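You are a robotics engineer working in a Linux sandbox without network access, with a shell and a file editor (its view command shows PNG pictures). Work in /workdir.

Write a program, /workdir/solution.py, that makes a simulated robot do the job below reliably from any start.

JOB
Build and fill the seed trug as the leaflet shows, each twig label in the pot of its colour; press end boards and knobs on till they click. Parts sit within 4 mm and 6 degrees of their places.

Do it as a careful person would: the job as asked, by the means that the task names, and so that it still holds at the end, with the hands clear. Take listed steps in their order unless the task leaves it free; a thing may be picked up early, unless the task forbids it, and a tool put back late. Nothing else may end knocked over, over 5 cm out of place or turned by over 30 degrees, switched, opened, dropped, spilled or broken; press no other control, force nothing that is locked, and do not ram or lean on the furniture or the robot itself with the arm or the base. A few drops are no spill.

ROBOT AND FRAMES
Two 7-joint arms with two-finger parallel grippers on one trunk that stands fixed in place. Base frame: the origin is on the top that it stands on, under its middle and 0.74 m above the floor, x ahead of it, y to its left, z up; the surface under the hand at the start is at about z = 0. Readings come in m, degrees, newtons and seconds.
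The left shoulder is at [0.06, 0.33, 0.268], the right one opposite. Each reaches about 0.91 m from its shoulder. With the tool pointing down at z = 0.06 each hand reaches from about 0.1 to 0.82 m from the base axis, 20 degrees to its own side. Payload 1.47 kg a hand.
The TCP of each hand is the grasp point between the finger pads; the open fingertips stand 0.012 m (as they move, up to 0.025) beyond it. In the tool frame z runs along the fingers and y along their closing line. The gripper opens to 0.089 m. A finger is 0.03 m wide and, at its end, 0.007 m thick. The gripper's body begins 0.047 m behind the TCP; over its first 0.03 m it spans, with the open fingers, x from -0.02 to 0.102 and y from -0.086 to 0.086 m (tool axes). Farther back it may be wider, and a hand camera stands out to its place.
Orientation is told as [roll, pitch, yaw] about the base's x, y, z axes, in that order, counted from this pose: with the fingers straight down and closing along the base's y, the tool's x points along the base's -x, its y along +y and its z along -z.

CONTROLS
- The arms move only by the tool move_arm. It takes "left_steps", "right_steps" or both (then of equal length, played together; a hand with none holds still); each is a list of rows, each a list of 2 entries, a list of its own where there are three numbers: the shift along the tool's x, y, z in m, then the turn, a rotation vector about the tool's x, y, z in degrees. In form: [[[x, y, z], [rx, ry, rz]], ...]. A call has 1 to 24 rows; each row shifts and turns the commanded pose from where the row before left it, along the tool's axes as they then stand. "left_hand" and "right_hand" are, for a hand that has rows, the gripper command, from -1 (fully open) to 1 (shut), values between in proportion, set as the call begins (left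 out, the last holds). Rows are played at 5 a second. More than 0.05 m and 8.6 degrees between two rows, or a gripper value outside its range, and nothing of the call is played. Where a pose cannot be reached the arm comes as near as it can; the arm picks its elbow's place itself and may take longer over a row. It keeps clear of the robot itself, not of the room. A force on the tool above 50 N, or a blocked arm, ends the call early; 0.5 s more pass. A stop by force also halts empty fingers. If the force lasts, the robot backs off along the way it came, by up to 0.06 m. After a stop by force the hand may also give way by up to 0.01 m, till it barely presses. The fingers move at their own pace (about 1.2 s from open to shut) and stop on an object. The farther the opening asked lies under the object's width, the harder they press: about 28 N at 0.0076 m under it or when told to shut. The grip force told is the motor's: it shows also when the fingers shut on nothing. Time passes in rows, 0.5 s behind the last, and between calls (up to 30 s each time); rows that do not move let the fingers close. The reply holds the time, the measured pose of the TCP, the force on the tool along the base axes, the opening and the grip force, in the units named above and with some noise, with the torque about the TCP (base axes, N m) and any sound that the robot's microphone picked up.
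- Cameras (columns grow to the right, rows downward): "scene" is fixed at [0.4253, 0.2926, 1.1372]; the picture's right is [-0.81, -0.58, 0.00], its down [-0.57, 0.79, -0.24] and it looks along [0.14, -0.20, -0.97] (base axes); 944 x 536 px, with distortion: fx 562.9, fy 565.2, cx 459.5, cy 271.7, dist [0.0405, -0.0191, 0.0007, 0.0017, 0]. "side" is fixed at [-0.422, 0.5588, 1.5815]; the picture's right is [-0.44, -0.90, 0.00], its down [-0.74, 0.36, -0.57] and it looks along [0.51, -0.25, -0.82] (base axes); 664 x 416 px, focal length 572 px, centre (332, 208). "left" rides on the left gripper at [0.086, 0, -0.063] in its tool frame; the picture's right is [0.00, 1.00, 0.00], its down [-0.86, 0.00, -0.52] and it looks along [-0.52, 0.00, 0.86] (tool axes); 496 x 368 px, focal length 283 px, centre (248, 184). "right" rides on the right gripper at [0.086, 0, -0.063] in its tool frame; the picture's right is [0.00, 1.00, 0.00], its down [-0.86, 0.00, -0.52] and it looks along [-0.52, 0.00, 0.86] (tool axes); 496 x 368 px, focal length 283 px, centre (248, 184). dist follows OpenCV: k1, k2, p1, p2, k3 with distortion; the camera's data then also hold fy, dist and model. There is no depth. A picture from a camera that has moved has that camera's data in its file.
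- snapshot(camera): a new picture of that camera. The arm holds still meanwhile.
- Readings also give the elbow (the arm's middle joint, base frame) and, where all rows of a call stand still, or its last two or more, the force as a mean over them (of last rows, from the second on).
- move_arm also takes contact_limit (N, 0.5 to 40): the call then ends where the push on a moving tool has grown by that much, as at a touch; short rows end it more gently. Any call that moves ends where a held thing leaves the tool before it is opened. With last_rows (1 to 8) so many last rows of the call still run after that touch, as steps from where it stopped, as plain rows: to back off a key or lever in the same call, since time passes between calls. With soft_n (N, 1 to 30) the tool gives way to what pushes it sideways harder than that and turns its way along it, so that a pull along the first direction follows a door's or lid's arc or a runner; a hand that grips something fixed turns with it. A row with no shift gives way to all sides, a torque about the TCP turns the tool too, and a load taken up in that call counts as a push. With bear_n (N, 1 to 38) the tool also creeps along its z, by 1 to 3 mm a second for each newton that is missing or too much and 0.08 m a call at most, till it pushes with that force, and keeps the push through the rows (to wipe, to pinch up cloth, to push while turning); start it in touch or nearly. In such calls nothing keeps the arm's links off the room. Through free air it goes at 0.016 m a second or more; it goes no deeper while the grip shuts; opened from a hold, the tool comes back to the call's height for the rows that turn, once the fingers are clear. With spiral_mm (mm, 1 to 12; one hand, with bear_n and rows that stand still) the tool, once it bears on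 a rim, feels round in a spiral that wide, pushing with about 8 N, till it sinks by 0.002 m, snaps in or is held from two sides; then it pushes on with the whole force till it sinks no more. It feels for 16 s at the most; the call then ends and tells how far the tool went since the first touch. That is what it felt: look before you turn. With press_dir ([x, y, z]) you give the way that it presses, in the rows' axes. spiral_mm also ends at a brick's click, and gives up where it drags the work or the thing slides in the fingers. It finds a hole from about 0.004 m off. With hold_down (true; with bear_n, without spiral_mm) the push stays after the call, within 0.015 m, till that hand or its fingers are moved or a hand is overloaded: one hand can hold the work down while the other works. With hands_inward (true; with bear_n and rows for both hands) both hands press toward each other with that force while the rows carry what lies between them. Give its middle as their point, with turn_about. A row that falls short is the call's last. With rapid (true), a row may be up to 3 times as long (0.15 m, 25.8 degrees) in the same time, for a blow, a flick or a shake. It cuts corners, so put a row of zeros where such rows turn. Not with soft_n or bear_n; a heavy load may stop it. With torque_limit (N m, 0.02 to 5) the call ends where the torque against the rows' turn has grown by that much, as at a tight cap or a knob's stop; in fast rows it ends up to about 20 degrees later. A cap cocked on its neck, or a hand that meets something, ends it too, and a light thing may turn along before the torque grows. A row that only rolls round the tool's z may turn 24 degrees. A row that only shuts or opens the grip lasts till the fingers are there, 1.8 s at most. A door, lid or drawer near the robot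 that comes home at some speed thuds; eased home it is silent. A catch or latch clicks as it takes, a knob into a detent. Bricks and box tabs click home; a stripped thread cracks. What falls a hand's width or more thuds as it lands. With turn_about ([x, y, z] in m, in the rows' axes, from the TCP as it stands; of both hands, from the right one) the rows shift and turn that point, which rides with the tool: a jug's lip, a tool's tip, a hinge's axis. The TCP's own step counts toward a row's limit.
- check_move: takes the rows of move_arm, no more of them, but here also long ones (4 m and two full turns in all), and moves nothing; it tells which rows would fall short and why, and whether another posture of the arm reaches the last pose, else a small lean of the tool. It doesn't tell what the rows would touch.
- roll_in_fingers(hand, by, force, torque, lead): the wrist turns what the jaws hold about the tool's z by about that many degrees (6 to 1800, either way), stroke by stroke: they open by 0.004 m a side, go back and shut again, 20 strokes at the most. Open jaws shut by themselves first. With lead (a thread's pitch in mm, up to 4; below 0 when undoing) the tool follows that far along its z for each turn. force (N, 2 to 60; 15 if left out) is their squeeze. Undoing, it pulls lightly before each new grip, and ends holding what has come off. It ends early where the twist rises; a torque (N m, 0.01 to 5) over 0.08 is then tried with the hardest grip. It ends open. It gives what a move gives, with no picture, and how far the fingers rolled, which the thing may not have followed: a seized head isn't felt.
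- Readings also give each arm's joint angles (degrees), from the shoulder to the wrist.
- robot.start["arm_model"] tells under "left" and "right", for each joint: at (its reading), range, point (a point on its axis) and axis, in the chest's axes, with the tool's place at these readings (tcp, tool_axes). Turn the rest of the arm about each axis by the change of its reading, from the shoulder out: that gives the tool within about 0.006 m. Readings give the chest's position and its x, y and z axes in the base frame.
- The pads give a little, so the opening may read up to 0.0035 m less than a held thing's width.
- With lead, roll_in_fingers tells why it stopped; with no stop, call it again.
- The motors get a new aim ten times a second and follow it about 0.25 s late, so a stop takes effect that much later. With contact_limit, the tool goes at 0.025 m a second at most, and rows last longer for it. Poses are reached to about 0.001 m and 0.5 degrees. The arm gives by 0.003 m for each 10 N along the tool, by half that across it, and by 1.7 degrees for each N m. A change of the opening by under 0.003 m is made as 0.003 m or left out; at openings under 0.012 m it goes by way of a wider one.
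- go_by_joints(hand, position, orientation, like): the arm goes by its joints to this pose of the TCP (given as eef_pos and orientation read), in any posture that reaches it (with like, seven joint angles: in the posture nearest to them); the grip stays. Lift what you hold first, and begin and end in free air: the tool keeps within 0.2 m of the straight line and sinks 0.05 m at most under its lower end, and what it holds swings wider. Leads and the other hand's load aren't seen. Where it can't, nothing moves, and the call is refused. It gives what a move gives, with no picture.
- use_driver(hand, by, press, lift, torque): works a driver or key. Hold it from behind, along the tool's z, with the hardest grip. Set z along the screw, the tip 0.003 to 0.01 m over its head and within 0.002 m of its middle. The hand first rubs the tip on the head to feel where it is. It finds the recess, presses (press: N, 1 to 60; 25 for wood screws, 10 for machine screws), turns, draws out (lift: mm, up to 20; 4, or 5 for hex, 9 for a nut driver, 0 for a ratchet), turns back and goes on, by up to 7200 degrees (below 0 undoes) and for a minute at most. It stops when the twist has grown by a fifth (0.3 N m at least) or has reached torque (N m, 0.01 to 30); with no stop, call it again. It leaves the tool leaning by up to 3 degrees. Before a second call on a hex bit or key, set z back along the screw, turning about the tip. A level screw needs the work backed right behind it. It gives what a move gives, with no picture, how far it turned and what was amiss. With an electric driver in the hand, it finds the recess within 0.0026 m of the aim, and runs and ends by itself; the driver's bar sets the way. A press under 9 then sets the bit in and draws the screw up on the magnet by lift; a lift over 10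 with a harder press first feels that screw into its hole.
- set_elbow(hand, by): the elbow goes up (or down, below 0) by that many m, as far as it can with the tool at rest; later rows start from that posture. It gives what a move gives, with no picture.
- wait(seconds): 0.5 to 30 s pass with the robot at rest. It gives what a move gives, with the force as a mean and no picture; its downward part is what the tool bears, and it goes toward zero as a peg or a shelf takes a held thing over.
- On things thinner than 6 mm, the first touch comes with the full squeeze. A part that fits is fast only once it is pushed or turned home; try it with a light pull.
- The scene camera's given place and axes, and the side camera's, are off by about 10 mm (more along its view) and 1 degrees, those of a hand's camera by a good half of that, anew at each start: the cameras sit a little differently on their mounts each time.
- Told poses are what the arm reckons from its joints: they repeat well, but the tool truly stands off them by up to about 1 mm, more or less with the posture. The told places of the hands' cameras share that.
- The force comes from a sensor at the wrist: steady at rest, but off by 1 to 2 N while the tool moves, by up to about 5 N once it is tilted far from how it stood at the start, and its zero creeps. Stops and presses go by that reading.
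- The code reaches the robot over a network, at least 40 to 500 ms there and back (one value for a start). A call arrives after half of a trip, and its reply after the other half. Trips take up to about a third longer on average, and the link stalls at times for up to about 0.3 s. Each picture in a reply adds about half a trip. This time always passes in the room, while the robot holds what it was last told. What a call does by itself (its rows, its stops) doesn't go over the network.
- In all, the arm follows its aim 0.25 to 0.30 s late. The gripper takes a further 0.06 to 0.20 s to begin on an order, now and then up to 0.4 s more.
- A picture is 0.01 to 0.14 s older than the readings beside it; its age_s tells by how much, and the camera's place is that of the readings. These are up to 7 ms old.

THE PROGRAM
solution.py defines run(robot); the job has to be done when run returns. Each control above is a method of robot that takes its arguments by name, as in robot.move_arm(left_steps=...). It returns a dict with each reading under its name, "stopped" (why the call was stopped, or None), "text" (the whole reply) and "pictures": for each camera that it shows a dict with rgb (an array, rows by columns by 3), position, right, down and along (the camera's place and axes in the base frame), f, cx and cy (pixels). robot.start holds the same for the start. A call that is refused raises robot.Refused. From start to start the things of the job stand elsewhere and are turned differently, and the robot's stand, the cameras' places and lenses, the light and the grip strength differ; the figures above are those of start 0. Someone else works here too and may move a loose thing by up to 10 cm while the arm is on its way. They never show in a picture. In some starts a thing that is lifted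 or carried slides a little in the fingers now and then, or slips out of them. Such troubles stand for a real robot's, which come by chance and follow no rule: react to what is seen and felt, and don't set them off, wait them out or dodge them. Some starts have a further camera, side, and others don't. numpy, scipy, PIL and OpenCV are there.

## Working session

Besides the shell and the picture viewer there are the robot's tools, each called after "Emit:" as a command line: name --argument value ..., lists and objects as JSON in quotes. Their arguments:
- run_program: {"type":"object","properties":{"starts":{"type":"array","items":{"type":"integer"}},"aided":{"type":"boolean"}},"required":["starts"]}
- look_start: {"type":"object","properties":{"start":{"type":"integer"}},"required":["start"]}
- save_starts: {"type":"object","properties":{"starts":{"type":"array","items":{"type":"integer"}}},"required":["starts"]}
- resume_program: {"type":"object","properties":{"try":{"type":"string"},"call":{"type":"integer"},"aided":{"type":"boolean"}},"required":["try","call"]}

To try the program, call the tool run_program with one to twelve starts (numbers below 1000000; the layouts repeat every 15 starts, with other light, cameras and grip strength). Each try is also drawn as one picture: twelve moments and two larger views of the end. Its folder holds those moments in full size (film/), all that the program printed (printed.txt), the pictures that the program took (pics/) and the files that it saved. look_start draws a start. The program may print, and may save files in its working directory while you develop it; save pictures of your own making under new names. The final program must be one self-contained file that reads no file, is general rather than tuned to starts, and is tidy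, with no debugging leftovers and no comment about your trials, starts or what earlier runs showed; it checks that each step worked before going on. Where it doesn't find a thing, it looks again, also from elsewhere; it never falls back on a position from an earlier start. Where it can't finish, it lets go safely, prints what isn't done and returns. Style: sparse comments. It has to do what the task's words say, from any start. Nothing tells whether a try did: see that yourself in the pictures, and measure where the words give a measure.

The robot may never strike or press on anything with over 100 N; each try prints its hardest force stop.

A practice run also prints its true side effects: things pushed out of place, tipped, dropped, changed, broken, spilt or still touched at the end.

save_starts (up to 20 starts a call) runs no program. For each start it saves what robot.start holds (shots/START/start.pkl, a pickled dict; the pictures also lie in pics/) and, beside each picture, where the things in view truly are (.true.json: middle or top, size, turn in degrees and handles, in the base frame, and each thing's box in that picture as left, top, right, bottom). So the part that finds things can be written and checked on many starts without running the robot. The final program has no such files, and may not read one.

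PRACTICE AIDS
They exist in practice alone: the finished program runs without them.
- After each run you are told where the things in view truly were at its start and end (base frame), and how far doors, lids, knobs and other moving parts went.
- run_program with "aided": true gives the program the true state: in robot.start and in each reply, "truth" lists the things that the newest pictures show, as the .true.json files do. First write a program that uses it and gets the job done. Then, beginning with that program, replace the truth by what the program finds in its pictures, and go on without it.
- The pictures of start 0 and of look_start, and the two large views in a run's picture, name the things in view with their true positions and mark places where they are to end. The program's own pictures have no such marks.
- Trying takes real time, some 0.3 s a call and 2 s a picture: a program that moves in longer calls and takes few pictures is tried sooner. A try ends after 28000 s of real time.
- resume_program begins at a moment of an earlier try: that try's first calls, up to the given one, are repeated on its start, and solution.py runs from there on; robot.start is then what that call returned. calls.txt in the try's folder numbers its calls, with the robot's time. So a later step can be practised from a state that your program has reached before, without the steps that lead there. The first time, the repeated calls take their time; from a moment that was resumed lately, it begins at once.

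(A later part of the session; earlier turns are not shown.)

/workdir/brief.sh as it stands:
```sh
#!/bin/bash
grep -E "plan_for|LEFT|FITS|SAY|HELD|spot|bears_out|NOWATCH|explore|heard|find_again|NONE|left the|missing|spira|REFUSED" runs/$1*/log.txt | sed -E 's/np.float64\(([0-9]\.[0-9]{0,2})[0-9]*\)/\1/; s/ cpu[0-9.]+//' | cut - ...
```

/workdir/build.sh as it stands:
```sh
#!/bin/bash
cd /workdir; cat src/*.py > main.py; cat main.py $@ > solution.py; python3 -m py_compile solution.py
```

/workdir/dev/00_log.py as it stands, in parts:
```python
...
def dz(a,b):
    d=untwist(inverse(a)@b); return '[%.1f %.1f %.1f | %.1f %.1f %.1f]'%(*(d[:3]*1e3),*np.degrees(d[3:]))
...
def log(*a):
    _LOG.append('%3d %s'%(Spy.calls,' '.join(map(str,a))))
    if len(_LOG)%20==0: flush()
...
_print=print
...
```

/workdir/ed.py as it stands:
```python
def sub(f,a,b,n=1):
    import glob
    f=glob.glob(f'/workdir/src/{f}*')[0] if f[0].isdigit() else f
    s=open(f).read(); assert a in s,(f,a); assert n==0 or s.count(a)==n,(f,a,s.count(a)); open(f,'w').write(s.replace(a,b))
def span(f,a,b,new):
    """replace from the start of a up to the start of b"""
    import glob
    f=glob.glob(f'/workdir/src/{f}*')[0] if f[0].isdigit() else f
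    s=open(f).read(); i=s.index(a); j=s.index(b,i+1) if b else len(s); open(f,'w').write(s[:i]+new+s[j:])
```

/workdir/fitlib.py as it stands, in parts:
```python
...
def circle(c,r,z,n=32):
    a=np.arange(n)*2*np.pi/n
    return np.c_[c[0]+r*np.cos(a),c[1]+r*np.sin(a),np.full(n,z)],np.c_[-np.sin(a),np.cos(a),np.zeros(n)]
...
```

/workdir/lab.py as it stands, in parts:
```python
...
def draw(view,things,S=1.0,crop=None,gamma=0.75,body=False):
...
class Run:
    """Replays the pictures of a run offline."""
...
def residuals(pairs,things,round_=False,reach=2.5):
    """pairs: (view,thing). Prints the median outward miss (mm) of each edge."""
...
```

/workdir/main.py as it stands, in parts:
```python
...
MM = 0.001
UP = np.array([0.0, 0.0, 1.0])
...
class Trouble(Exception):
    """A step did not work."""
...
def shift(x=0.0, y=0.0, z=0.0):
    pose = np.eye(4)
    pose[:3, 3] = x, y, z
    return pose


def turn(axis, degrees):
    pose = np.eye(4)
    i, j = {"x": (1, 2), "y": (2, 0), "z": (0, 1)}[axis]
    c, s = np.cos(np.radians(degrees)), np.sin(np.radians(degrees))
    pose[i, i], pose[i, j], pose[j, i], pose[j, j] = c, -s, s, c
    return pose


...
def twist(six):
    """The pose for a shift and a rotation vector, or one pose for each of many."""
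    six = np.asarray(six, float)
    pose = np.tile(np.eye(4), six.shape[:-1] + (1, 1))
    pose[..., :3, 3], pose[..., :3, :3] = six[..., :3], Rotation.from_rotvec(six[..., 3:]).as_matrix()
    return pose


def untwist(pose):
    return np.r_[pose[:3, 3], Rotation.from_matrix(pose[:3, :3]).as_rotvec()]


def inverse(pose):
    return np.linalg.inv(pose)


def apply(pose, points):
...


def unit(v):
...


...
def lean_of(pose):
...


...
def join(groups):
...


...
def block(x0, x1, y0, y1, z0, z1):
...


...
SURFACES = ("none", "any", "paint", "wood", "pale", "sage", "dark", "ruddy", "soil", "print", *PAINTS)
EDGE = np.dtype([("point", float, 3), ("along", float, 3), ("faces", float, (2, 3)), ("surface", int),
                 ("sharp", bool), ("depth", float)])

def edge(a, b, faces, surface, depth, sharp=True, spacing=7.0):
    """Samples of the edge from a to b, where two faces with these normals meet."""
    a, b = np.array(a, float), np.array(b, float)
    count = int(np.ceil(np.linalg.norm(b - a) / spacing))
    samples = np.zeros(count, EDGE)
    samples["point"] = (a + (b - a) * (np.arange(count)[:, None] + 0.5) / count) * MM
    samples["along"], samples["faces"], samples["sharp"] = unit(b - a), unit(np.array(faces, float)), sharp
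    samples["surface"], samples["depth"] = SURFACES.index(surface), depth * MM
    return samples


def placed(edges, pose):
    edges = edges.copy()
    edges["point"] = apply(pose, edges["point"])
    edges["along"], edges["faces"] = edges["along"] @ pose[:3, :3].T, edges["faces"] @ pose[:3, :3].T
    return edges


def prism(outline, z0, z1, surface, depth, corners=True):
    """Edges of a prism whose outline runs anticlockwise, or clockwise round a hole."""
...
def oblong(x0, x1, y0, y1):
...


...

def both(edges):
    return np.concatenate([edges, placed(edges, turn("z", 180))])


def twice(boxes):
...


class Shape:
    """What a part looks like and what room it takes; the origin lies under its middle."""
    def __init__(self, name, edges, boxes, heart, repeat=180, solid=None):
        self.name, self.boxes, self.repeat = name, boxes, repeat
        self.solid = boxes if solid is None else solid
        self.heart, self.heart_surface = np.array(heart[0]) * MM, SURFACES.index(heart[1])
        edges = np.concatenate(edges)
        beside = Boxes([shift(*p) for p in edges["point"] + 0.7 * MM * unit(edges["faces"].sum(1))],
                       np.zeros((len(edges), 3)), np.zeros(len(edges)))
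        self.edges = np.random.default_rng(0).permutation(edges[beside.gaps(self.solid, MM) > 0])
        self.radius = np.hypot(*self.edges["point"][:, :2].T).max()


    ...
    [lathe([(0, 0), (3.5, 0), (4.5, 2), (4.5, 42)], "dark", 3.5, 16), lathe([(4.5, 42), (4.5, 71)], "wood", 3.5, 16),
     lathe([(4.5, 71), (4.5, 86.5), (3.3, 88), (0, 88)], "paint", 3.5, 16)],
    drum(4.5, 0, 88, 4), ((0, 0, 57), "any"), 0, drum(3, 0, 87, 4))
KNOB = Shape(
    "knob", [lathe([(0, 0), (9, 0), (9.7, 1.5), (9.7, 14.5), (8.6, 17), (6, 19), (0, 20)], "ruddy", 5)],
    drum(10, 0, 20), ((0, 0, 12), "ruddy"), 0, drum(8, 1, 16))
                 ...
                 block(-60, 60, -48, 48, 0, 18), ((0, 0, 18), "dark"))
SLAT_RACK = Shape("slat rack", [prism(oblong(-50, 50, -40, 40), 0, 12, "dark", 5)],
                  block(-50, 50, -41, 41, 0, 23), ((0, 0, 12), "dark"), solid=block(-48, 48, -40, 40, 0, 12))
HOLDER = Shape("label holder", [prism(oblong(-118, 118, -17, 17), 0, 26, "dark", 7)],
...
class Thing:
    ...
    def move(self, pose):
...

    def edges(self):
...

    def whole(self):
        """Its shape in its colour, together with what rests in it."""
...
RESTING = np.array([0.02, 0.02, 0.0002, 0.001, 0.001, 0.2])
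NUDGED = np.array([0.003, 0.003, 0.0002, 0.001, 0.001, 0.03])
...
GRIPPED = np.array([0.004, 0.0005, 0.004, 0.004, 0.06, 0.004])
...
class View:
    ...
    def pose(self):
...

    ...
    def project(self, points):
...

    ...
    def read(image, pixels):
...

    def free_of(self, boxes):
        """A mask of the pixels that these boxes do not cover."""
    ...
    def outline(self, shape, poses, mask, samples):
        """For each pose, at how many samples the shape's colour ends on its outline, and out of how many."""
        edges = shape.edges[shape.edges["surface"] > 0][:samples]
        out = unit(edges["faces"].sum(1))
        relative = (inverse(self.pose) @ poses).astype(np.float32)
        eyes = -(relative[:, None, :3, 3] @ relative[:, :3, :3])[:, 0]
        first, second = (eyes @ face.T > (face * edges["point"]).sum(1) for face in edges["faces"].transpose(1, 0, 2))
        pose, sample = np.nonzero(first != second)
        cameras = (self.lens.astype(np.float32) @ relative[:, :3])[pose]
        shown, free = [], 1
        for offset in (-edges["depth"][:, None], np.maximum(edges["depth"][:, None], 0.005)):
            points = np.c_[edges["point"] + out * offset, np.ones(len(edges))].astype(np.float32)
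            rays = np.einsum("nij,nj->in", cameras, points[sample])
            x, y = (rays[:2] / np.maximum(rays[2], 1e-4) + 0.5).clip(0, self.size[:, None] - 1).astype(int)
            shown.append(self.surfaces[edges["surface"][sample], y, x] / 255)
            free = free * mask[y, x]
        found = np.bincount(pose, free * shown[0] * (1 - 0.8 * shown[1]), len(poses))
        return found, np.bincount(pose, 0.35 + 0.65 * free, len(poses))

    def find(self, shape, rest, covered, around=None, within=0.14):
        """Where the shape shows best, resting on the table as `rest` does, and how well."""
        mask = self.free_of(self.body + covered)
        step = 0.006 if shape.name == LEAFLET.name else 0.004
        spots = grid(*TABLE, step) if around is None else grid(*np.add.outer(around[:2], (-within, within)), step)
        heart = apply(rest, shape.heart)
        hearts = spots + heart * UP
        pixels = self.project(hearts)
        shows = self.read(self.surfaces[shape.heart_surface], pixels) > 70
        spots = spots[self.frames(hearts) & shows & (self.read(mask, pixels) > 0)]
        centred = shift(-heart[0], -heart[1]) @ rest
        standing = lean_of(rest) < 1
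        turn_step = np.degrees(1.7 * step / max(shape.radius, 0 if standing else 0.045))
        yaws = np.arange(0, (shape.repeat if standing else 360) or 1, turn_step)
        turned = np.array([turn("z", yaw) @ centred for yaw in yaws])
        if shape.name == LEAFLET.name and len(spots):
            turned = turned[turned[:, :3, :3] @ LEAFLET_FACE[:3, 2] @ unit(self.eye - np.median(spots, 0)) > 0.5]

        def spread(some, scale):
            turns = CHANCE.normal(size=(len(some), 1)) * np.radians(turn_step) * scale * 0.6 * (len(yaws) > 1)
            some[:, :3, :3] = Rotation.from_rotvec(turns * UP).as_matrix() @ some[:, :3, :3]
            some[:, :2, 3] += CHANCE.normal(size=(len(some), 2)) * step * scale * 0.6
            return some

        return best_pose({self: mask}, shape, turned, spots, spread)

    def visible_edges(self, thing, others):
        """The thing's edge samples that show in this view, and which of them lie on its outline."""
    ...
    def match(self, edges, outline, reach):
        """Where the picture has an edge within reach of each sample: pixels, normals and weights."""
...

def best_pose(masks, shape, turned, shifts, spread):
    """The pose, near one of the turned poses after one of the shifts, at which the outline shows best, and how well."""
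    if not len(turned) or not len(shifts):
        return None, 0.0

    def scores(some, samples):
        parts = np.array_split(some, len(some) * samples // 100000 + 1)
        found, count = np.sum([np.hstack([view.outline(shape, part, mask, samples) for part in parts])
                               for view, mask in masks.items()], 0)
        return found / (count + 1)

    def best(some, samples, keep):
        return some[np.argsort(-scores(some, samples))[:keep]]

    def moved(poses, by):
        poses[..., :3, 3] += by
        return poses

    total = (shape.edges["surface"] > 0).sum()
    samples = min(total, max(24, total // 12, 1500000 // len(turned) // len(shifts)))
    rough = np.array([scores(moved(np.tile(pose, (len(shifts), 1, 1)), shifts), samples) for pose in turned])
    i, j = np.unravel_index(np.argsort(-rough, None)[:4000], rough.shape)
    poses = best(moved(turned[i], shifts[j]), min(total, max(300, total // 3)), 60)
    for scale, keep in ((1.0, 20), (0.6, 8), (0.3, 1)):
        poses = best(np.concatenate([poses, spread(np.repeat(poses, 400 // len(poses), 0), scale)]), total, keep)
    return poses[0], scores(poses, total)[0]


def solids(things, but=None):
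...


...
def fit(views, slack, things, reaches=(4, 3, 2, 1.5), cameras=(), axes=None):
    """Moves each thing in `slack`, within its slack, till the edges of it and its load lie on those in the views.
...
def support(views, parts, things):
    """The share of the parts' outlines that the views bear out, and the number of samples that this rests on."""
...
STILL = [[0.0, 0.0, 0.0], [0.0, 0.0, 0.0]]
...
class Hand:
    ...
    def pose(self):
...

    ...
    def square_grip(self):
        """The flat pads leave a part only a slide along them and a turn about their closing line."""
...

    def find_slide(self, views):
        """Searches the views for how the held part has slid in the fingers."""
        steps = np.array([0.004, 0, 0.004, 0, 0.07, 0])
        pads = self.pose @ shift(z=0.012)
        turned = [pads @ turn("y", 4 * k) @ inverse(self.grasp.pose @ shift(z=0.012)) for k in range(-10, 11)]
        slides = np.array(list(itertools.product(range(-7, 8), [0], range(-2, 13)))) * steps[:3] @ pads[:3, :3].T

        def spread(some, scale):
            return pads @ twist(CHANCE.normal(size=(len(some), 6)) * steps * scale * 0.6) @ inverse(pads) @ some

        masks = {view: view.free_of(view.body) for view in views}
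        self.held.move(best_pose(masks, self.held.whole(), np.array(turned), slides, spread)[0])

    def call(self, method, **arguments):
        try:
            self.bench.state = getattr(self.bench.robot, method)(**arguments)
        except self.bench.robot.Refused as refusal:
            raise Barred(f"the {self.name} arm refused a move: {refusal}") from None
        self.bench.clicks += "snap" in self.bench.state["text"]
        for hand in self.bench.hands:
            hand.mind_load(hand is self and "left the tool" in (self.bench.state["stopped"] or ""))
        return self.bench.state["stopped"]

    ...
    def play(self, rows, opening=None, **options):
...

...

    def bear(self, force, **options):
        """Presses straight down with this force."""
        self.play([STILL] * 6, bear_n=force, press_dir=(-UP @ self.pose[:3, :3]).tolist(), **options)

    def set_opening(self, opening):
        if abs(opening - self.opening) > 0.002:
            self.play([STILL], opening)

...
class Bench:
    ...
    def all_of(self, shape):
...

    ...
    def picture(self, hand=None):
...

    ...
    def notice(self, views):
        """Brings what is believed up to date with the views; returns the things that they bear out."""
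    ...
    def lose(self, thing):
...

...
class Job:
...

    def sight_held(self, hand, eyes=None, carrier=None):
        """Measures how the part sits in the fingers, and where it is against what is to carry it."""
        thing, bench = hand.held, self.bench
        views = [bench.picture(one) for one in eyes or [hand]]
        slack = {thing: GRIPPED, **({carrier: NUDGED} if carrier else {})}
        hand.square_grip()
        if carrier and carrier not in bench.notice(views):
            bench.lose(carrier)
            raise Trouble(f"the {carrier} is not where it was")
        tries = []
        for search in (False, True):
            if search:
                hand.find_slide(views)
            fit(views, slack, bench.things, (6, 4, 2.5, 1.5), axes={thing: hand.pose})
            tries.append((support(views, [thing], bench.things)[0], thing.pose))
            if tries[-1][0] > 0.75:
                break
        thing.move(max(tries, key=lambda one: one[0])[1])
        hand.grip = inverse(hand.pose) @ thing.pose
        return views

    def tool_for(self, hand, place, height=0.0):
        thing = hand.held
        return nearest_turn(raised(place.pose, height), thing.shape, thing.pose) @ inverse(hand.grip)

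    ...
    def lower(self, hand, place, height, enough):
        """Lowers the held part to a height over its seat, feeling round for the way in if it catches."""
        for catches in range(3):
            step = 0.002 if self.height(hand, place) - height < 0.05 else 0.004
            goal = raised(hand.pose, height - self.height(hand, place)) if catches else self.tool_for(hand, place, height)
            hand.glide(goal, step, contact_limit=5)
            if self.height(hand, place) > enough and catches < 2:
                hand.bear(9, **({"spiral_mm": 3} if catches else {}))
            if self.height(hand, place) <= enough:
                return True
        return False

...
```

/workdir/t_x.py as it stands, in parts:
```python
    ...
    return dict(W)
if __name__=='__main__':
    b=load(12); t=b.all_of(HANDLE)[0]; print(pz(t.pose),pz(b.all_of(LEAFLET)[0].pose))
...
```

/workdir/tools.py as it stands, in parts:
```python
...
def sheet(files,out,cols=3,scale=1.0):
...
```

View /workdir/v/a.png

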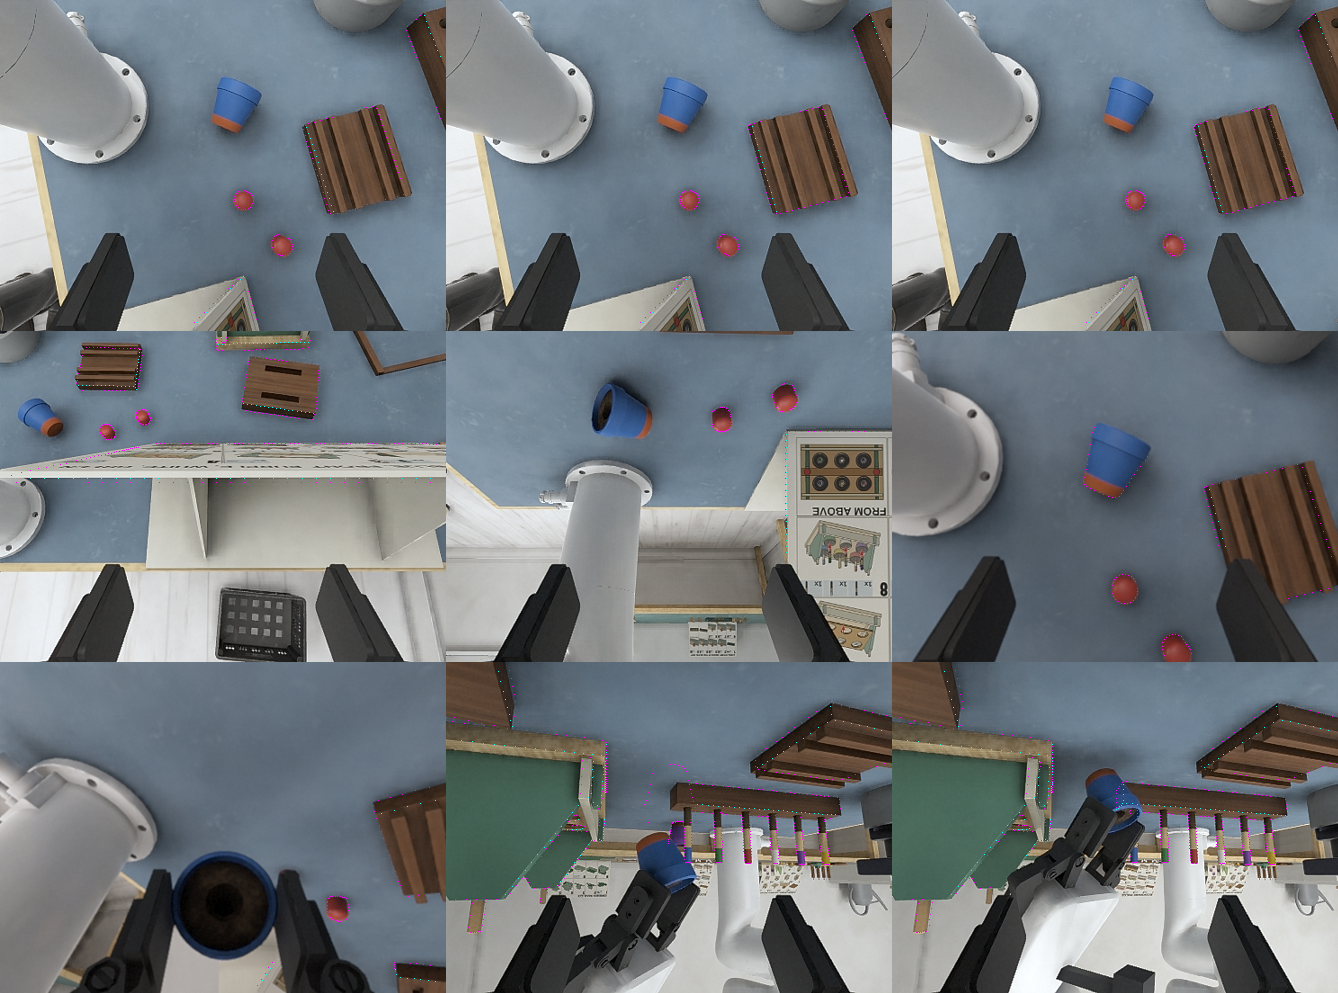

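```bash
cd /workdir && python3 - <<'E'
from ed import *
sub('40','''        shows = self.read(self.surfaces[shape.heart_surface], pixels) > 70
''','''        standing = lean_of(rest) < 1
        shows = self.read(self.surfaces[shape.heart_surface if standing else SURFACES.index("any")], pixels) > 70
''')
sub('40','''        standing = lean_of(rest) < 1
        turn_step''','''        turn_step''')
span('50','    def find_slide','    def call(','''    def likely_slides(self, views):
        """The poses to which the held part may have slid in the fingers that fit the views best."""
        pads = self.pose @ shift(z=0.012)
        down = unit(-UP @ pads[:3, :3] * [1, 0, 1])
        moves = np.array([[*(down * drop + np.cross(down, [0, aside, 0])), 0, np.radians(angle), 0]
                          for drop in np.arange(-0.009, 0.042, 0.0015) for aside in (0, -0.003, 0.003, -0.007, 0.007)
                          for angle in (0, -3, 3, -6, 6, -10, 10, *range(-45, -10, 5), *range(15, 50, 5))])
        poses = pads @ twist(moves) @ inverse(pads) @ self.held.pose
        masks = {view: view.free_of(view.body) for view in views}
        scores = outline_scores(masks, self.held.whole(), poses, 400) - self.unlikeliness(poses)
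        chosen = []
        for k in np.argsort(-scores)[:200]:
            if all(abs((moves[k] - moves[other]) / GRIPPED).max() > 0.9 for other in chosen):
                chosen.append(k)
        return poses[chosen[:3]]

    def unlikeliness(self, poses):
        """A small cost for how far these poses of the held part are from the one that it was believed to have."""
        pads = self.pose @ shift(z=0.012)
        changes = poses @ inverse(self.pose @ self.grip) @ pads
        aside, drop = np.linalg.norm(changes[:, :2, 3] - pads[:2, 3], axis=1), abs(changes[:, 2, 3] - pads[2, 3])
        return 10 * aside + 2 * drop + 0.25 * np.linalg.norm(changes[:, :3, 0] - pads[:3, 0], axis=1)

    def sight_load(self, views):
        """Measures in the views how the part sits in the fingers."""
        thing, things = self.held, self.bench.things

        def fitted(pose):
            thing.move(pose)
            fit(views, {thing: GRIPPED}, things, (6, 4, 2.5, 1.5), axes={thing: self.pose})
            return support(views, [thing], things)[0] - self.unlikeliness(thing.pose[None])[0], thing.pose

        self.square_grip()
        tries = [fitted(thing.pose)]
        if tries[0][0] < 0.9:
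            self.square_grip()
            tries += [fitted(pose) for pose in self.likely_slides(views)]
        thing.move(max(tries, key=lambda one: one[0])[1])
        self.grip = inverse(self.pose) @ thing.pose

''')
span('40','def best_pose','    def best(some','''def outline_scores(masks, shape, poses, samples):
    """How well the shape's outline shows at each pose, in the free parts of the views."""
    parts = np.array_split(poses, len(poses) * samples // 100000 + 1)
    found, count = np.sum([np.hstack([view.outline(shape, part, mask, samples) for part in parts])
                           for view, mask in masks.items()], 0)
    return found / (count + 1)


def best_pose(masks, shape, turned, shifts, spread):
    """The pose, near one of the turned poses after one of the shifts, at which the outline shows best, and how well."""
    if not len(turned) or not len(shifts):
        return None, 0.0

    def scores(some, samples):
        return outline_scores(masks, shape, some, samples)

''')
E
./build.sh; cat > t_slide.py <<'E'
"""perturbs the belief at each HELD event and checks that sight_load finds the part again"""
from lab import *
import re,collections
def events(name):
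    r=Run(name); L=open(r.dir+'/log.txt').read().split('\n'); out=[]
    for l in L:
        m=re.match(r' *(\d+) HELD (.*) slide \[(.*?)\] sup (\[\[.*?\]\])',l)
        if m:
            c=int(m[1]); sup=eval(m[4]); sl=[float(x) for x in m[3].replace('|','').split()]
            nxt=[k for k in r.calls if k>c][0]
            out.append((c,m[2],sl,sup,nxt))
    return r,out
def setup(r,c,n,nxt):
    views=[r.view(k) for k in range(c-n+1,c+1)]; b=r.bench; h=next(h for h in b.hands if h.held)
    d=r.snaps[nxt][1]
    # carrier as fitted
    b.notice(views)
    h.grasp=type('G',(),{})(); g=h.grip
    h.grasp.pose=inverse(g)
    return views,h,(d['held'][h.name][1] if h.name in d['held'] else None)
if __name__=='__main__':
    rng=np.random.default_rng(1); res=collections.defaultdict(list); t0=time.time(); n=0
    for name in sys.argv[1:]:
        r,ev=events(name)
        for c,nm,sl,sup,nxt in ev:
            if max(map(abs,sl))>2.6 or min(s[0] for s in sup)<.7 or rng.random()>.6: continue
            views,h,g=setup(r,c,len(sup),nxt)
            if g is None: continue
            T=h.pose@g; pads=h.pose@shift(z=.012); t=h.held
            for drop,ang in ((0,0),(rng.uniform(3,8),0),(rng.uniform(8,20),rng.uniform(-8,8))):
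                if t.shape is KNOB: drop=min(drop,9); ang=0
                dn=unit(-UP@pads[:3,:3]*[1,0,1])*drop*1e-3
                P=pads@inverse(twist([*dn,0,np.radians(ang),0]))@inverse(pads)@T
                h.grip=inverse(h.pose)@P; h.grasp.pose=inverse(h.grip); t.move(P); h.sight_load(views); n+=1
                d=untwist(inverse(T)@t.pose); e=np.linalg.norm(d[:2])*1e3,abs(d[2])*1e3,np.degrees(np.linalg.norm(d[3:]))
                ok=e[0]<2.5 and e[1]<2.5 and e[2]<4
                res[t.shape.name,len(sup),0 if drop==0 else 1 if drop<8 else 2].append(ok)
                if not ok and os.environ.get('V'): _print(name,c,nm,len(sup),'%.0f %.0f'%(drop,ang),dz(T,t.pose))
    for k in sorted({k[:2] for k in res}): _print(k,[f'{sum(res[k+(i,)])}/{len(res[k+(i,)])}' for i in range(3)])
    _print('%.2f s each'%((time.time()-t0)/n))
E
(V=1 OMP_NUM_THREADS=1 python3 t_slide.py 020_start30 020_start31 > v/s1.txt 2>&1 & V=1 OMP_NUM_THREADS=1 python3 t_slide.py 020_start33 020_start34 > v/s2.txt 2>&1; wait); cat v/s1.txt v/s2.txt
```

```text
020_start30 39 end board 1 8 0 [-0.2 0.0 3.2 | -0.1 -0.1 0.0]
020_start30 39 end board 1 10 7 [-0.3 0.1 4.8 | -0.0 0.1 -0.0]
020_start30 71 end board 1 7 0 [-0.3 0.0 2.5 | -0.0 0.3 0.0]
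020_start30 71 end board 1 14 -3 [-0.3 0.0 2.6 | -0.0 0.3 0.0]
020_start30 113 slat 1 13 -5 [2.8 0.1 2.5 | -0.0 -1.7 0.0]
020_start30 140 slat 1 11 -0 [2.0 0.1 3.8 | 0.0 -2.6 0.0]
020_start30 392 red label 1 5 0 [-3.0 0.1 5.7 | 0.0 1.8 0.0]
020_start30 392 red label 1 19 -1 [-3.0 0.1 19.9 | 0.0 2.5 0.0]
020_start30 403 red label 2 16 7 [0.4 -0.0 -8.6 | -0.0 0.6 -0.0]
020_start30 484 purple label 1 0 0 [4.6 0.1 -8.5 | 0.0 -5.4 0.0]
020_start30 484 purple label 1 7 0 [4.3 0.1 -7.8 | 0.0 -5.6 0.0]
020_start30 484 purple label 1 10 -2 [6.3 0.1 -11.7 | 0.0 -7.1 0.0]
020_start30 490 purple label 2 6 0 [-0.8 -0.1 5.1 | -0.1 0.8 0.0]
020_start30 490 purple label 2 10 -2 [-1.1 -0.2 -7.2 | -0.0 1.0 -0.0]
020_start30 509 white label 1 5 0 [2.3 0.1 -4.2 | 0.1 -2.2 0.0]
020_start30 562 handle 1 10 8 [-0.3 0.1 3.9 | 0.0 -3.2 0.2]
020_start30 592 knob 2 0 0 [1.2 -0.0 -0.6 | 0.0 -5.4 -0.0]
020_start30 592 knob 2 9 0 [-0.5 0.1 -0.6 | 0.0 10.8 0.0]
020_start30 632 knob 2 7 0 [-0.6 -0.1 -0.9 | -0.0 8.6 -0.0]
020_start30 632 knob 2 9 0 [-0.6 -0.1 -1.0 | -0.0 8.6 -0.0]
020_start31 42 end board 1 10 -3 [-0.8 -0.0 -5.0 | 0.0 -0.2 -0.0]
020_start31 141 slat 1 11 -6 [-3.0 -0.1 7.8 | 0.0 7.3 -0.1]
020_start31 359 red label 1 0 0 [7.5 -0.0 -14.1 | 0.1 -6.6 -0.0]
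020_start31 359 red label 1 4 0 [6.9 -0.0 -12.8 | 0.0 -7.1 -0.0]
020_start31 359 red label 1 11 1 [8.0 -0.0 -15.2 | 0.0 -8.8 0.0]
020_start31 369 red label 2 7 0 [-0.3 -0.4 -6.9 | -0.1 1.1 0.0]
020_start31 436 purple label 1 0 0 [7.2 0.1 -13.2 | 0.0 -5.9 0.0]
020_start31 436 purple label 1 6 0 [6.9 0.1 -12.7 | 0.0 -6.1 0.0]
020_start31 436 purple label 1 15 -5 [8.8 0.1 -15.8 | 0.0 -9.7 0.0]
020_start31 461 white label 1 4 0 [1.5 -0.1 -2.5 | 0.0 -3.6 0.0]
020_start31 461 white label 1 17 -4 [2.7 -0.1 -4.9 | 0.0 -2.6 0.0]
020_start31 486 green label 1 8 0 [9.6 -0.2 -18.4 | -0.0 -8.6 0.0]
020_start31 486 green label 1 19 5 [7.8 -0.2 -14.2 | -0.0 -9.7 0.0]
020_start31 536 knob 1 4 0 [-6.9 -0.1 9.2 | -0.0 1.7 0.0]
020_start31 536 knob 1 9 0 [-0.2 -0.1 -0.5 | -0.0 5.6 -0.0]
('end board', 1) ['3/3', '1/3', '0/3']
('end board', 2) ['2/2', '2/2', '2/2']
('handle', 1) ['1/1', '1/1', '0/1']
('handle', 2) ['1/1', '1/1', '1/1']
('knob', 1) ['1/1', '0/1', '0/1']
('knob', 2) ['1/2', '1/2', '0/2']
('label', 1) ['4/7', '0/7', '1/7']
('label', 2) ['8/8', '6/8', '6/8']
('pot', 1) ['6/6', '6/6', '6/6']
('pot', 2) ['7/7', '7/7', '7/7']
('pot plate', 1) ['1/1', '1/1', '1/1']
('pot plate', 2) ['3/3', '3/3', '3/3']
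('slat', 1) ['3/3', '3/3', '0/3']
('slat', 2) ['1/1', '1/1', '1/1']
0.52 s each
020_start33 98 end board 1 10 7 [7.9 -0.3 11.7 | -0.0 -4.2 0.1]
020_start33 239 end board 1 14 -3 [-0.5 0.0 5.2 | -0.0 -0.1 0.0]
020_start33 276 slat 1 13 -5 [3.0 -0.2 2.8 | 0.0 -1.8 0.0]
020_start33 589 purple pot 2 4 0 [-3.2 -0.1 4.3 | -0.0 0.3 -0.0]
020_start33 589 purple pot 2 8 2 [5.3 -0.0 -5.0 | -0.0 -5.2 -0.0]
020_start33 697 yellow label 2 7 0 [-0.4 -0.0 3.7 | 0.0 0.3 0.0]
020_start33 697 yellow label 2 9 5 [-0.4 -0.0 3.6 | -0.0 0.3 0.0]
020_start33 715 blue label 1 5 0 [11.2 0.1 -19.3 | 0.0 -11.4 0.0]
020_start33 715 blue label 1 16 -5 [-4.8 0.0 15.7 | -0.0 4.9 0.0]
020_start33 719 blue label 2 0 0 [-1.7 -0.1 2.8 | -0.0 1.5 0.0]
020_start33 719 blue label 2 3 0 [-0.9 -0.1 3.0 | -0.0 0.8 0.0]
020_start33 785 green label 1 0 0 [3.0 -0.1 -5.0 | 0.0 -2.5 -0.0]
020_start33 785 green label 1 4 0 [2.8 -0.1 -4.6 | 0.0 -2.6 -0.0]
020_start33 785 green label 1 20 -4 [2.9 -0.1 -4.9 | 0.0 -2.5 -0.0]
020_start33 811 handle 1 13 3 [1.5 -0.0 2.1 | -0.0 -4.1 -0.0]
020_start33 843 knob 1 5 0 [-1.0 -0.4 -0.2 | -0.0 9.0 0.0]
020_start33 843 knob 1 9 0 [-1.0 -0.4 -0.3 | -0.0 9.2 0.0]
020_start33 852 knob 2 0 0 [-1.2 0.2 -0.6 | 0.0 5.3 -0.0]
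020_start33 852 knob 2 4 0 [-0.5 -0.0 -0.6 | -0.0 5.2 0.0]
020_start33 852 knob 2 9 0 [-0.5 -0.0 -0.6 | -0.0 5.4 0.0]
020_start34 76 end board 1 10 0 [3.4 0.0 3.1 | -0.1 -3.1 0.0]
020_start34 146 slat 1 9 4 [1.1 0.2 3.8 | 0.0 -3.2 0.0]
020_start34 378 red label 2 3 0 [-1.0 0.1 3.1 | 0.1 0.8 0.0]
020_start34 378 red label 2 20 1 [-2.2 0.1 -2.5 | 0.0 2.2 0.0]
020_start34 401 yellow label 1 0 0 [7.6 -0.2 -16.6 | -0.0 -6.3 0.0]
020_start34 401 yellow label 1 6 0 [6.7 -0.1 -14.4 | -0.0 -7.1 0.0]
020_start34 401 yellow label 1 8 -5 [8.7 -0.2 -18.4 | -0.0 -9.2 0.0]
020_start34 429 blue label 1 4 0 [8.9 -0.1 -18.6 | -0.1 -8.1 -0.0]
020_start34 429 blue label 1 19 -6 [6.6 -0.1 -13.5 | -0.0 -8.0 -0.0]
020_start34 434 blue label 2 4 0 [-4.3 0.2 -0.9 | 0.1 4.2 0.0]
020_start34 434 blue label 2 17 -4 [-6.0 0.5 0.2 | 0.1 4.9 0.0]
020_start34 453 purple label 1 10 -5 [-4.6 0.0 9.5 | 0.0 4.5 0.0]
020_start34 459 purple label 2 5 0 [0.4 -0.3 3.1 | -0.0 0.5 0.0]
020_start34 533 handle 1 11 -6 [-0.5 -0.2 4.4 | -0.0 5.3 0.2]
020_start34 592 knob 1 9 0 [-0.9 -0.0 -0.4 | -0.0 9.5 -0.0]
('end board', 1) ['3/3', '3/3', '0/3']
('end board', 2) ['2/2', '2/2', '2/2']
('handle', 1) ['2/2', '2/2', '0/2']
('handle', 2) ['1/1', '1/1', '1/1']
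('knob', 1) ['2/2', '1/2', '0/2']
('knob', 2) ['1/2', '1/2', '1/2']
('label', 1) ['3/5', '1/5', '0/5']
('label', 2) ['7/8', '3/8', '5/8']
('pot', 1) ['8/8', '8/8', '8/8']
('pot', 2) ['7/7', '6/7', '6/7']
('pot plate', 1) ['1/1', '1/1', '1/1']
('pot plate', 2) ['1/1', '1/1', '1/1']
('slat', 1) ['3/3', '3/3', '1/3']
('slat', 2) ['2/2', '2/2', '2/2']
0.54 s each
```

```bash
cd /workdir && cat > t_z.py <<'E'
"""t_z.py RUN call[:world]... zoom on the held thing"""
from lab import *
ims=[]
for a in sys.argv[1:]:
    name,*cs=a.split(','); r=Run(name)
    for c in cs:
        c=int(c); v=r.view(c); b=r.bench; h=next(h for h in b.hands if h.held); t=h.held
        nx=[k for k in r.calls if k>c+1][0]; d=r.snaps[nx][1]
        if h.name in d['held'] and not os.environ.get('PRE'): t.move(h.pose@d['held'][h.name][1])
        p=v.project(apply(t.pose,t.shape.edges['point'])); m=(p.min(0)+p.max(0))/2; R=int(os.environ.get('R',75)); m=m.clip(R,v.size-R)
        S=165/R
        im=cv2.resize((255*(v.rgb/255)**.7).astype(np.uint8),None,fx=S,fy=S,interpolation=cv2.INTER_CUBIC)
        e,o=v.visible_edges(t,solids(b.things,t))
        for u in (v.project(e['point'])+.5)*S-.5: cv2.circle(im,(int(round(u[0])),int(round(u[1]))),1,(255,0,255),-1)
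        ims.append(im[int((m[1]-R)*S):int((m[1]-R)*S)+330,int((m[0]-R)*S):int((m[0]-R)*S)+330])
sheet(ims,'v/a.png',cols=4)
E
python3 t_z.py 020_start30,402,403,489,490 020_start34,433,434,377,378 020_start30,591,592,631,632
```

```text
(no output)
```

View /workdir/v/a.png

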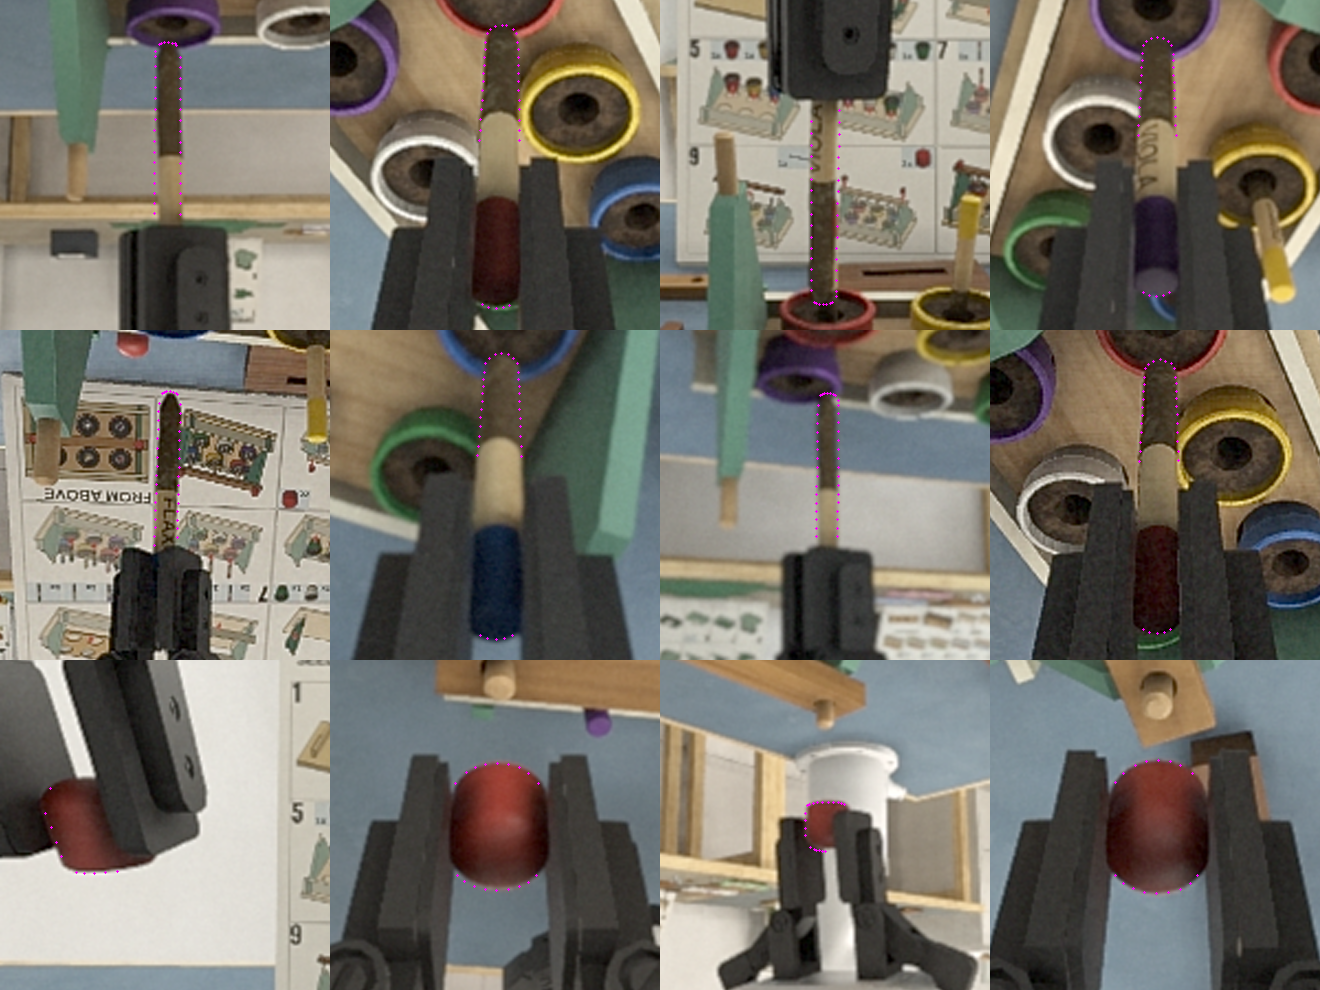

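```bash
cd /workdir && grep -n 'faces"\].sum' src/*.py && python3 - <<'E'
from ed import *
sub('30','''EDGE = np.dtype([("point", float, 3), ("along", float, 3), ("faces", float, (2, 3)), ("surface", int),
                 ("sharp", bool), ("depth", float)])''','''EDGE = np.dtype([("point", float, 3), ("along", float, 3), ("out", float, 3), ("faces", float, (2, 3)),
                 ("surface", int), ("sharp", bool), ("depth", float)])''')
sub('30','''    samples["surface"], samples["depth"] = SURFACES.index(surface), depth * MM
''','''    samples["surface"], samples["depth"] = SURFACES.index(surface), depth * MM
    samples["out"] = unit(samples["faces"].sum(1))
''')
sub('30','''    edges["along"], edges["faces"] = edges["along"] @ pose[:3, :3].T, edges["faces"] @ pose[:3, :3].T
''','''    for direction in ("along", "out", "faces"):
        edges[direction] = edges[direction] @ pose[:3, :3].T
''')
sub('30','''def both(edges):''','''def band(radius, z, out, surface):
    """The line round a stick at which a colour ends, going up (1) or down (-1)."""
    line = edge((radius, -1, z), (radius, 1, z), [(1, 0, 0), (0, 0, 0)], surface, 4, False)
    line["out"] = out * UP
    return np.concatenate([placed(line, turn("z", yaw)) for yaw in range(0, 360, 18)])


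def both(edges):''')
sub('30','unit(edges["faces"].sum(1))','edges["out"]')
sub('30','''(3.3, 88), (0, 88)], "paint", 3.5, 16)],''','''(3.3, 88), (0, 88)], "paint", 3.5, 16),
     band(4.5, 42, 1, "dark"), band(4.5, 71, -1, "paint")],''')
sub('40','''        out = unit(edges["faces"].sum(1))
''','')
sub('40','edges["point"] + out * offset','edges["point"] + edges["out"] * offset')
sub('40','unit(edges["faces"].sum(1))','edges["out"]',2)
span('50','    def likely_slides','    def call(','''    def oddness(self, poses):
        """How many samples of its outline have to speak for each of these poses of the held part, to be believed."""
        pads = self.pose @ shift(z=0.012)
        changes = poses @ inverse(self.pose @ self.grip) @ pads - pads
        aside, drop = np.linalg.norm(changes[:, :2, 3], axis=1), abs(changes[:, 2, 3])
        return 800 * aside + 150 * drop + 25 * np.linalg.norm(changes[:, :3, 0], axis=1)

    def likely_slides(self, views, samples):
        """The poses to which the held part may have slid in the fingers that fit the views best."""
        pads = self.pose @ shift(z=0.012)
        down = unit(-UP @ pads[:3, :3] * [1, 0, 1])
        moves = np.array([[*(down * drop + np.cross(down, [0, aside, 0])), 0, np.radians(angle), 0]
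                          for drop in np.arange(-0.009, 0.042, 0.0015) for aside in (0, -0.003, 0.003, -0.007, 0.007)
                          for angle in (0, -3, 3, -6, 6, -10, 10, *range(-45, -10, 5), *range(15, 50, 5))])
        poses = pads @ twist(moves) @ inverse(pads) @ self.pose @ self.grip
        masks = {view: view.free_of(view.body) for view in views}
        scores = samples * outline_scores(masks, self.held.whole(), poses, 400) - self.oddness(poses)
        chosen = []
        for k in np.argsort(-scores)[:200]:
            if all(abs((moves[k] - moves[other]) / GRIPPED).max() > 0.9 for other in chosen):
                chosen.append(k)
        return poses[chosen[:3]]

    def sight_load(self, views):
        """Measures in the views how the part sits in the fingers."""
        thing, things = self.held, self.bench.things

        def fitted(pose):
            thing.move(pose)
            fit(views, {thing: GRIPPED}, things, (6, 4, 2.5, 1.5), axes={thing: self.pose})
            return thing.pose, *support(views, [thing], things)

        self.square_grip()
        tries = [fitted(thing.pose)]
        samples = max(tries[0][2], 15)
        if tries[0][1] < 0.9:
            tries += [fitted(pose) for pose in self.likely_slides(views, samples)]
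        poses, shares, _ = map(np.array, zip(*tries))
        thing.move(poses[np.argmax(samples * shares - self.oddness(poses))])
        self.grip = inverse(self.pose) @ thing.pose

''')
E
./build.sh;(V=1 OMP_NUM_THREADS=1 python3 t_slide.py 020_start30 020_start31 > v/s1.txt 2>&1 & V=1 OMP_NUM_THREADS=1 python3 t_slide.py 020_start33 020_start34 > v/s2.txt 2>&1; wait); cat v/s1.txt v/s2.txt | grep -vE "^020.* (board|slat|handle|knob) 1 [1-9]"
```

```text
src/30_shapes.py:88:        beside = Boxes([shift(*p) for p in edges["point"] + 0.7 * MM * unit(edges["faces"].sum(1))],
src/40_sight.py:115:        out = unit(edges["faces"].sum(1))
src/40_sight.py:166:        lifted = edges["point"] + 0.3 * MM * unit(edges["faces"].sum(1)) + MM * sight
src/40_sight.py:192:        outward = self.project(edges["point"] + MM * unit(edges["faces"].sum(1))) - pixels
020_start30 392 red label 1 5 0 [2.6 0.1 -4.8 | 0.0 0.4 0.0]
020_start30 392 red label 1 19 -1 [3.6 0.1 -0.7 | 0.0 -3.3 0.0]
020_start30 490 purple label 2 6 0 [-1.1 -0.1 -3.2 | -0.0 0.2 -0.0]
020_start31 436 purple label 1 6 0 [3.4 0.1 -1.2 | 0.0 -2.7 0.0]
020_start31 436 purple label 1 15 -5 [-8.4 -0.1 15.5 | -0.0 7.3 0.0]
020_start31 461 white label 1 4 0 [-2.0 -0.1 3.9 | -0.0 -0.0 0.0]
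020_start31 486 green label 1 8 0 [2.2 -0.1 -4.4 | 0.0 0.3 0.0]
020_start31 486 green label 1 19 5 [1.0 -0.2 2.6 | -0.0 -2.8 0.0]
('end board', 1) ['3/3', '2/3', '0/3']
('end board', 2) ['2/2', '2/2', '2/2']
('handle', 1) ['1/1', '1/1', '0/1']
('handle', 2) ['1/1', '1/1', '1/1']
('knob', 1) ['1/1', '1/1', '1/1']
('knob', 2) ['2/2', '2/2', '2/2']
('label', 1) ['7/7', '3/7', '4/7']
('label', 2) ['8/8', '7/8', '8/8']
('pot', 1) ['6/6', '6/6', '6/6']
('pot', 2) ['7/7', '7/7', '7/7']
('pot plate', 1) ['1/1', '1/1', '1/1']
('pot plate', 2) ['3/3', '3/3', '3/3']
('slat', 1) ['3/3', '3/3', '1/3']
('slat', 2) ['1/1', '1/1', '1/1']
0.44 s each
020_start33 589 purple pot 2 8 2 [2.5 0.2 -4.6 | 0.0 -3.0 0.0]
020_start33 715 blue label 1 5 0 [3.7 0.1 -0.2 | 0.1 -3.6 -0.0]
020_start33 715 blue label 1 16 -5 [-6.8 0.0 12.3 | -0.0 6.9 0.0]
020_start33 785 green label 1 20 -4 [-5.9 -0.1 19.7 | -0.0 6.2 0.0]
020_start33 852 knob 2 0 0 [-1.3 0.2 -0.6 | 0.0 5.5 -0.0]
020_start33 852 knob 2 4 0 [-0.5 -0.0 -0.6 | -0.0 5.2 0.0]
020_start33 852 knob 2 9 0 [-0.6 -0.0 -0.5 | -0.0 5.5 0.0]
020_start34 378 red label 2 0 0 [-2.7 0.2 0.5 | 0.0 1.7 0.0]
020_start34 378 red label 2 20 1 [-2.9 0.2 0.4 | 0.0 1.9 0.0]
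020_start34 434 blue label 2 17 -4 [-3.9 0.3 0.5 | 0.1 2.9 0.0]
020_start34 453 purple label 1 0 0 [1.4 -0.1 -3.1 | -0.0 0.0 -0.0]
020_start34 453 purple label 1 3 0 [1.4 -0.1 -3.0 | -0.0 0.0 -0.0]
('end board', 1) ['3/3', '3/3', '1/3']
('end board', 2) ['2/2', '2/2', '2/2']
('handle', 1) ['2/2', '2/2', '1/2']
('handle', 2) ['1/1', '1/1', '1/1']
('knob', 1) ['2/2', '2/2', '2/2']
('knob', 2) ['1/2', '1/2', '1/2']
('label', 1) ['4/5', '3/5', '3/5']
('label', 2) ['7/8', '8/8', '6/8']
('pot', 1) ['8/8', '8/8', '8/8']
('pot', 2) ['7/7', '7/7', '6/7']
('pot plate', 1) ['1/1', '1/1', '1/1']
('pot plate', 2) ['1/1', '1/1', '1/1']
('slat', 1) ['3/3', '3/3', '1/3']
('slat', 2) ['2/2', '2/2', '2/2']
0.49 s each
```

```bash
cd /workdir && python3 - <<'E'
from ed import *
span('50','    def bear(','    def set_opening','''    def bear(self, force, spiral=0):
        """Presses straight down with this force, giving way sideways or else feeling round in a spiral."""
        self.play([STILL] * 8, bear_n=force, press_dir=(-UP @ self.pose[:3, :3]).tolist(),
                  **({"spiral_mm": spiral} if spiral else {"soft_n": 1.5}))

''')
sub('80','hand.bear(9, **({"spiral_mm": 3} if catches else {}))','hand.bear(9, spiral=3 * catches)')
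span('80','    def sight_held','    def tool_for','''    def sight_held(self, hand, eyes=None, carrier=None):
        """Measures how the part sits in the fingers, and where it is against what is to carry it."""
        thing, bench = hand.held, self.bench
        views = [bench.picture(one) for one in eyes or [hand]]
        if carrier and carrier not in bench.notice(views):
            bench.lose(carrier)
            raise Trouble(f"the {carrier} is not where it was")
        hand.sight_load(views)
        if carrier:
            fit(views, {thing: GRIPPED, carrier: NUDGED}, bench.things, (2.5, 1.5), axes={thing: hand.pose})
            hand.grip = inverse(hand.pose) @ thing.pose
        return views

''')
sub('30','''SLAT_RACK = Shape("slat rack", [prism(oblong(-50, 50, -40, 40), 0, 12, "dark", 5)],
                  block(-50, 50, -41, 41, 0, 23), ((0, 0, 12), "dark"), solid=block(-48, 48, -40, 40, 0, 12))''','''RIDGES = ((12, 21), (31, 40))
SLAT_RACK = Shape(
    "slat rack",
    [prism(oblong(-50, 50, -40, 40), 0, 12, "dark", 5), *[both(prism(oblong(-50, 50, *y), 12, 23, "dark", 4)) for y in RIDGES]],
    block(-50, 50, -41, 41, 0, 23), ((0, 0, 12), "dark"),
    solid=join([block(-50, 50, -40, 40, 0, 12), *[twice(block(-50, 50, *y, 12, 23)) for y in RIDGES]]))''')
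E
./build.sh; cat > t_x.py <<'E'
from lab import *
r=Run('020_start33'); ims=[]; pairs=[]
vs=[r.view(c,440) for c in (440,447,488,510)]; b=r.bench; t=b.all_of(SLAT_RACK)[0]
fit(vs[:3],{t:RESTING},b.things,(4,3,2))
for v in vs:
    p=v.project(apply(t.pose,t.shape.edges['point'])); m=(p.min(0)+p.max(0))/2; R=90; m=m.clip(R,v.size-R); S=2.6
    ims.append(draw(v,[t],S,(m[0]-R,m[1]-R,m[0]+R,m[1]+R))[:460,:460]); _print(support([v],[t],b.things))
residuals([(v,t) for v in vs],b.things)
sheet(ims[:3],'v/a.png',cols=3)
E
python3 t_x.py
```

```text
(np.float64(0.6617647058823529), 136)
(np.float64(0.6571428571428571), 140)
(np.float64(0.6595744680851063), 94)
(np.float64(0.3523809523809524), 105)
('*', '12.0', '23.0', 'in') 44 0.09 ±0.83 ; ('*', '12.0', '23.0', 'out') 32 0.39 ±0.25 ; ('*', '21.0', '23.0', 'in') 38 -0.38 ±1.75 ; ('*', '21.0', '23.0', 'out') 30 0.03 ±0.79 ; ('*', '31.0', '23.0', 'in') 39 -0.12 ±0.82 ; ('*', '31.0', '23.0', 'out') 24 0.67 ±0.36 ; ('*', '40.0', '0.0', 'out') 31 0.89 ±1.51 ; ('*', '40.0', '12.0', 'in') 26 0.72 ±1.10 ; ('*', '40.0', '12.0', 'out') 26 1.42 ±0.51 ; ('*', '40.0', '23.0', 'in') 22 0.09 ±0.34 ; ('*', '40.0', '23.0', 'out') 31 -0.76 ±0.67 ; ('50.0', '*', '0.0', 'out') 12 -0.68 ±0.11 ; ('50.0', '*', '12.0', 'in') 12 0.15 ±0.22 ; ('50.0', '*', '12.0', 'out') 27 0.09 ±0.31 ; ('50.0', '*', '23.0', 'out') 29 -0.49 ±0.62 ; ('50.0', '40.0', '*', 'out') 14 -0.04 ±0.94 ; 
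```

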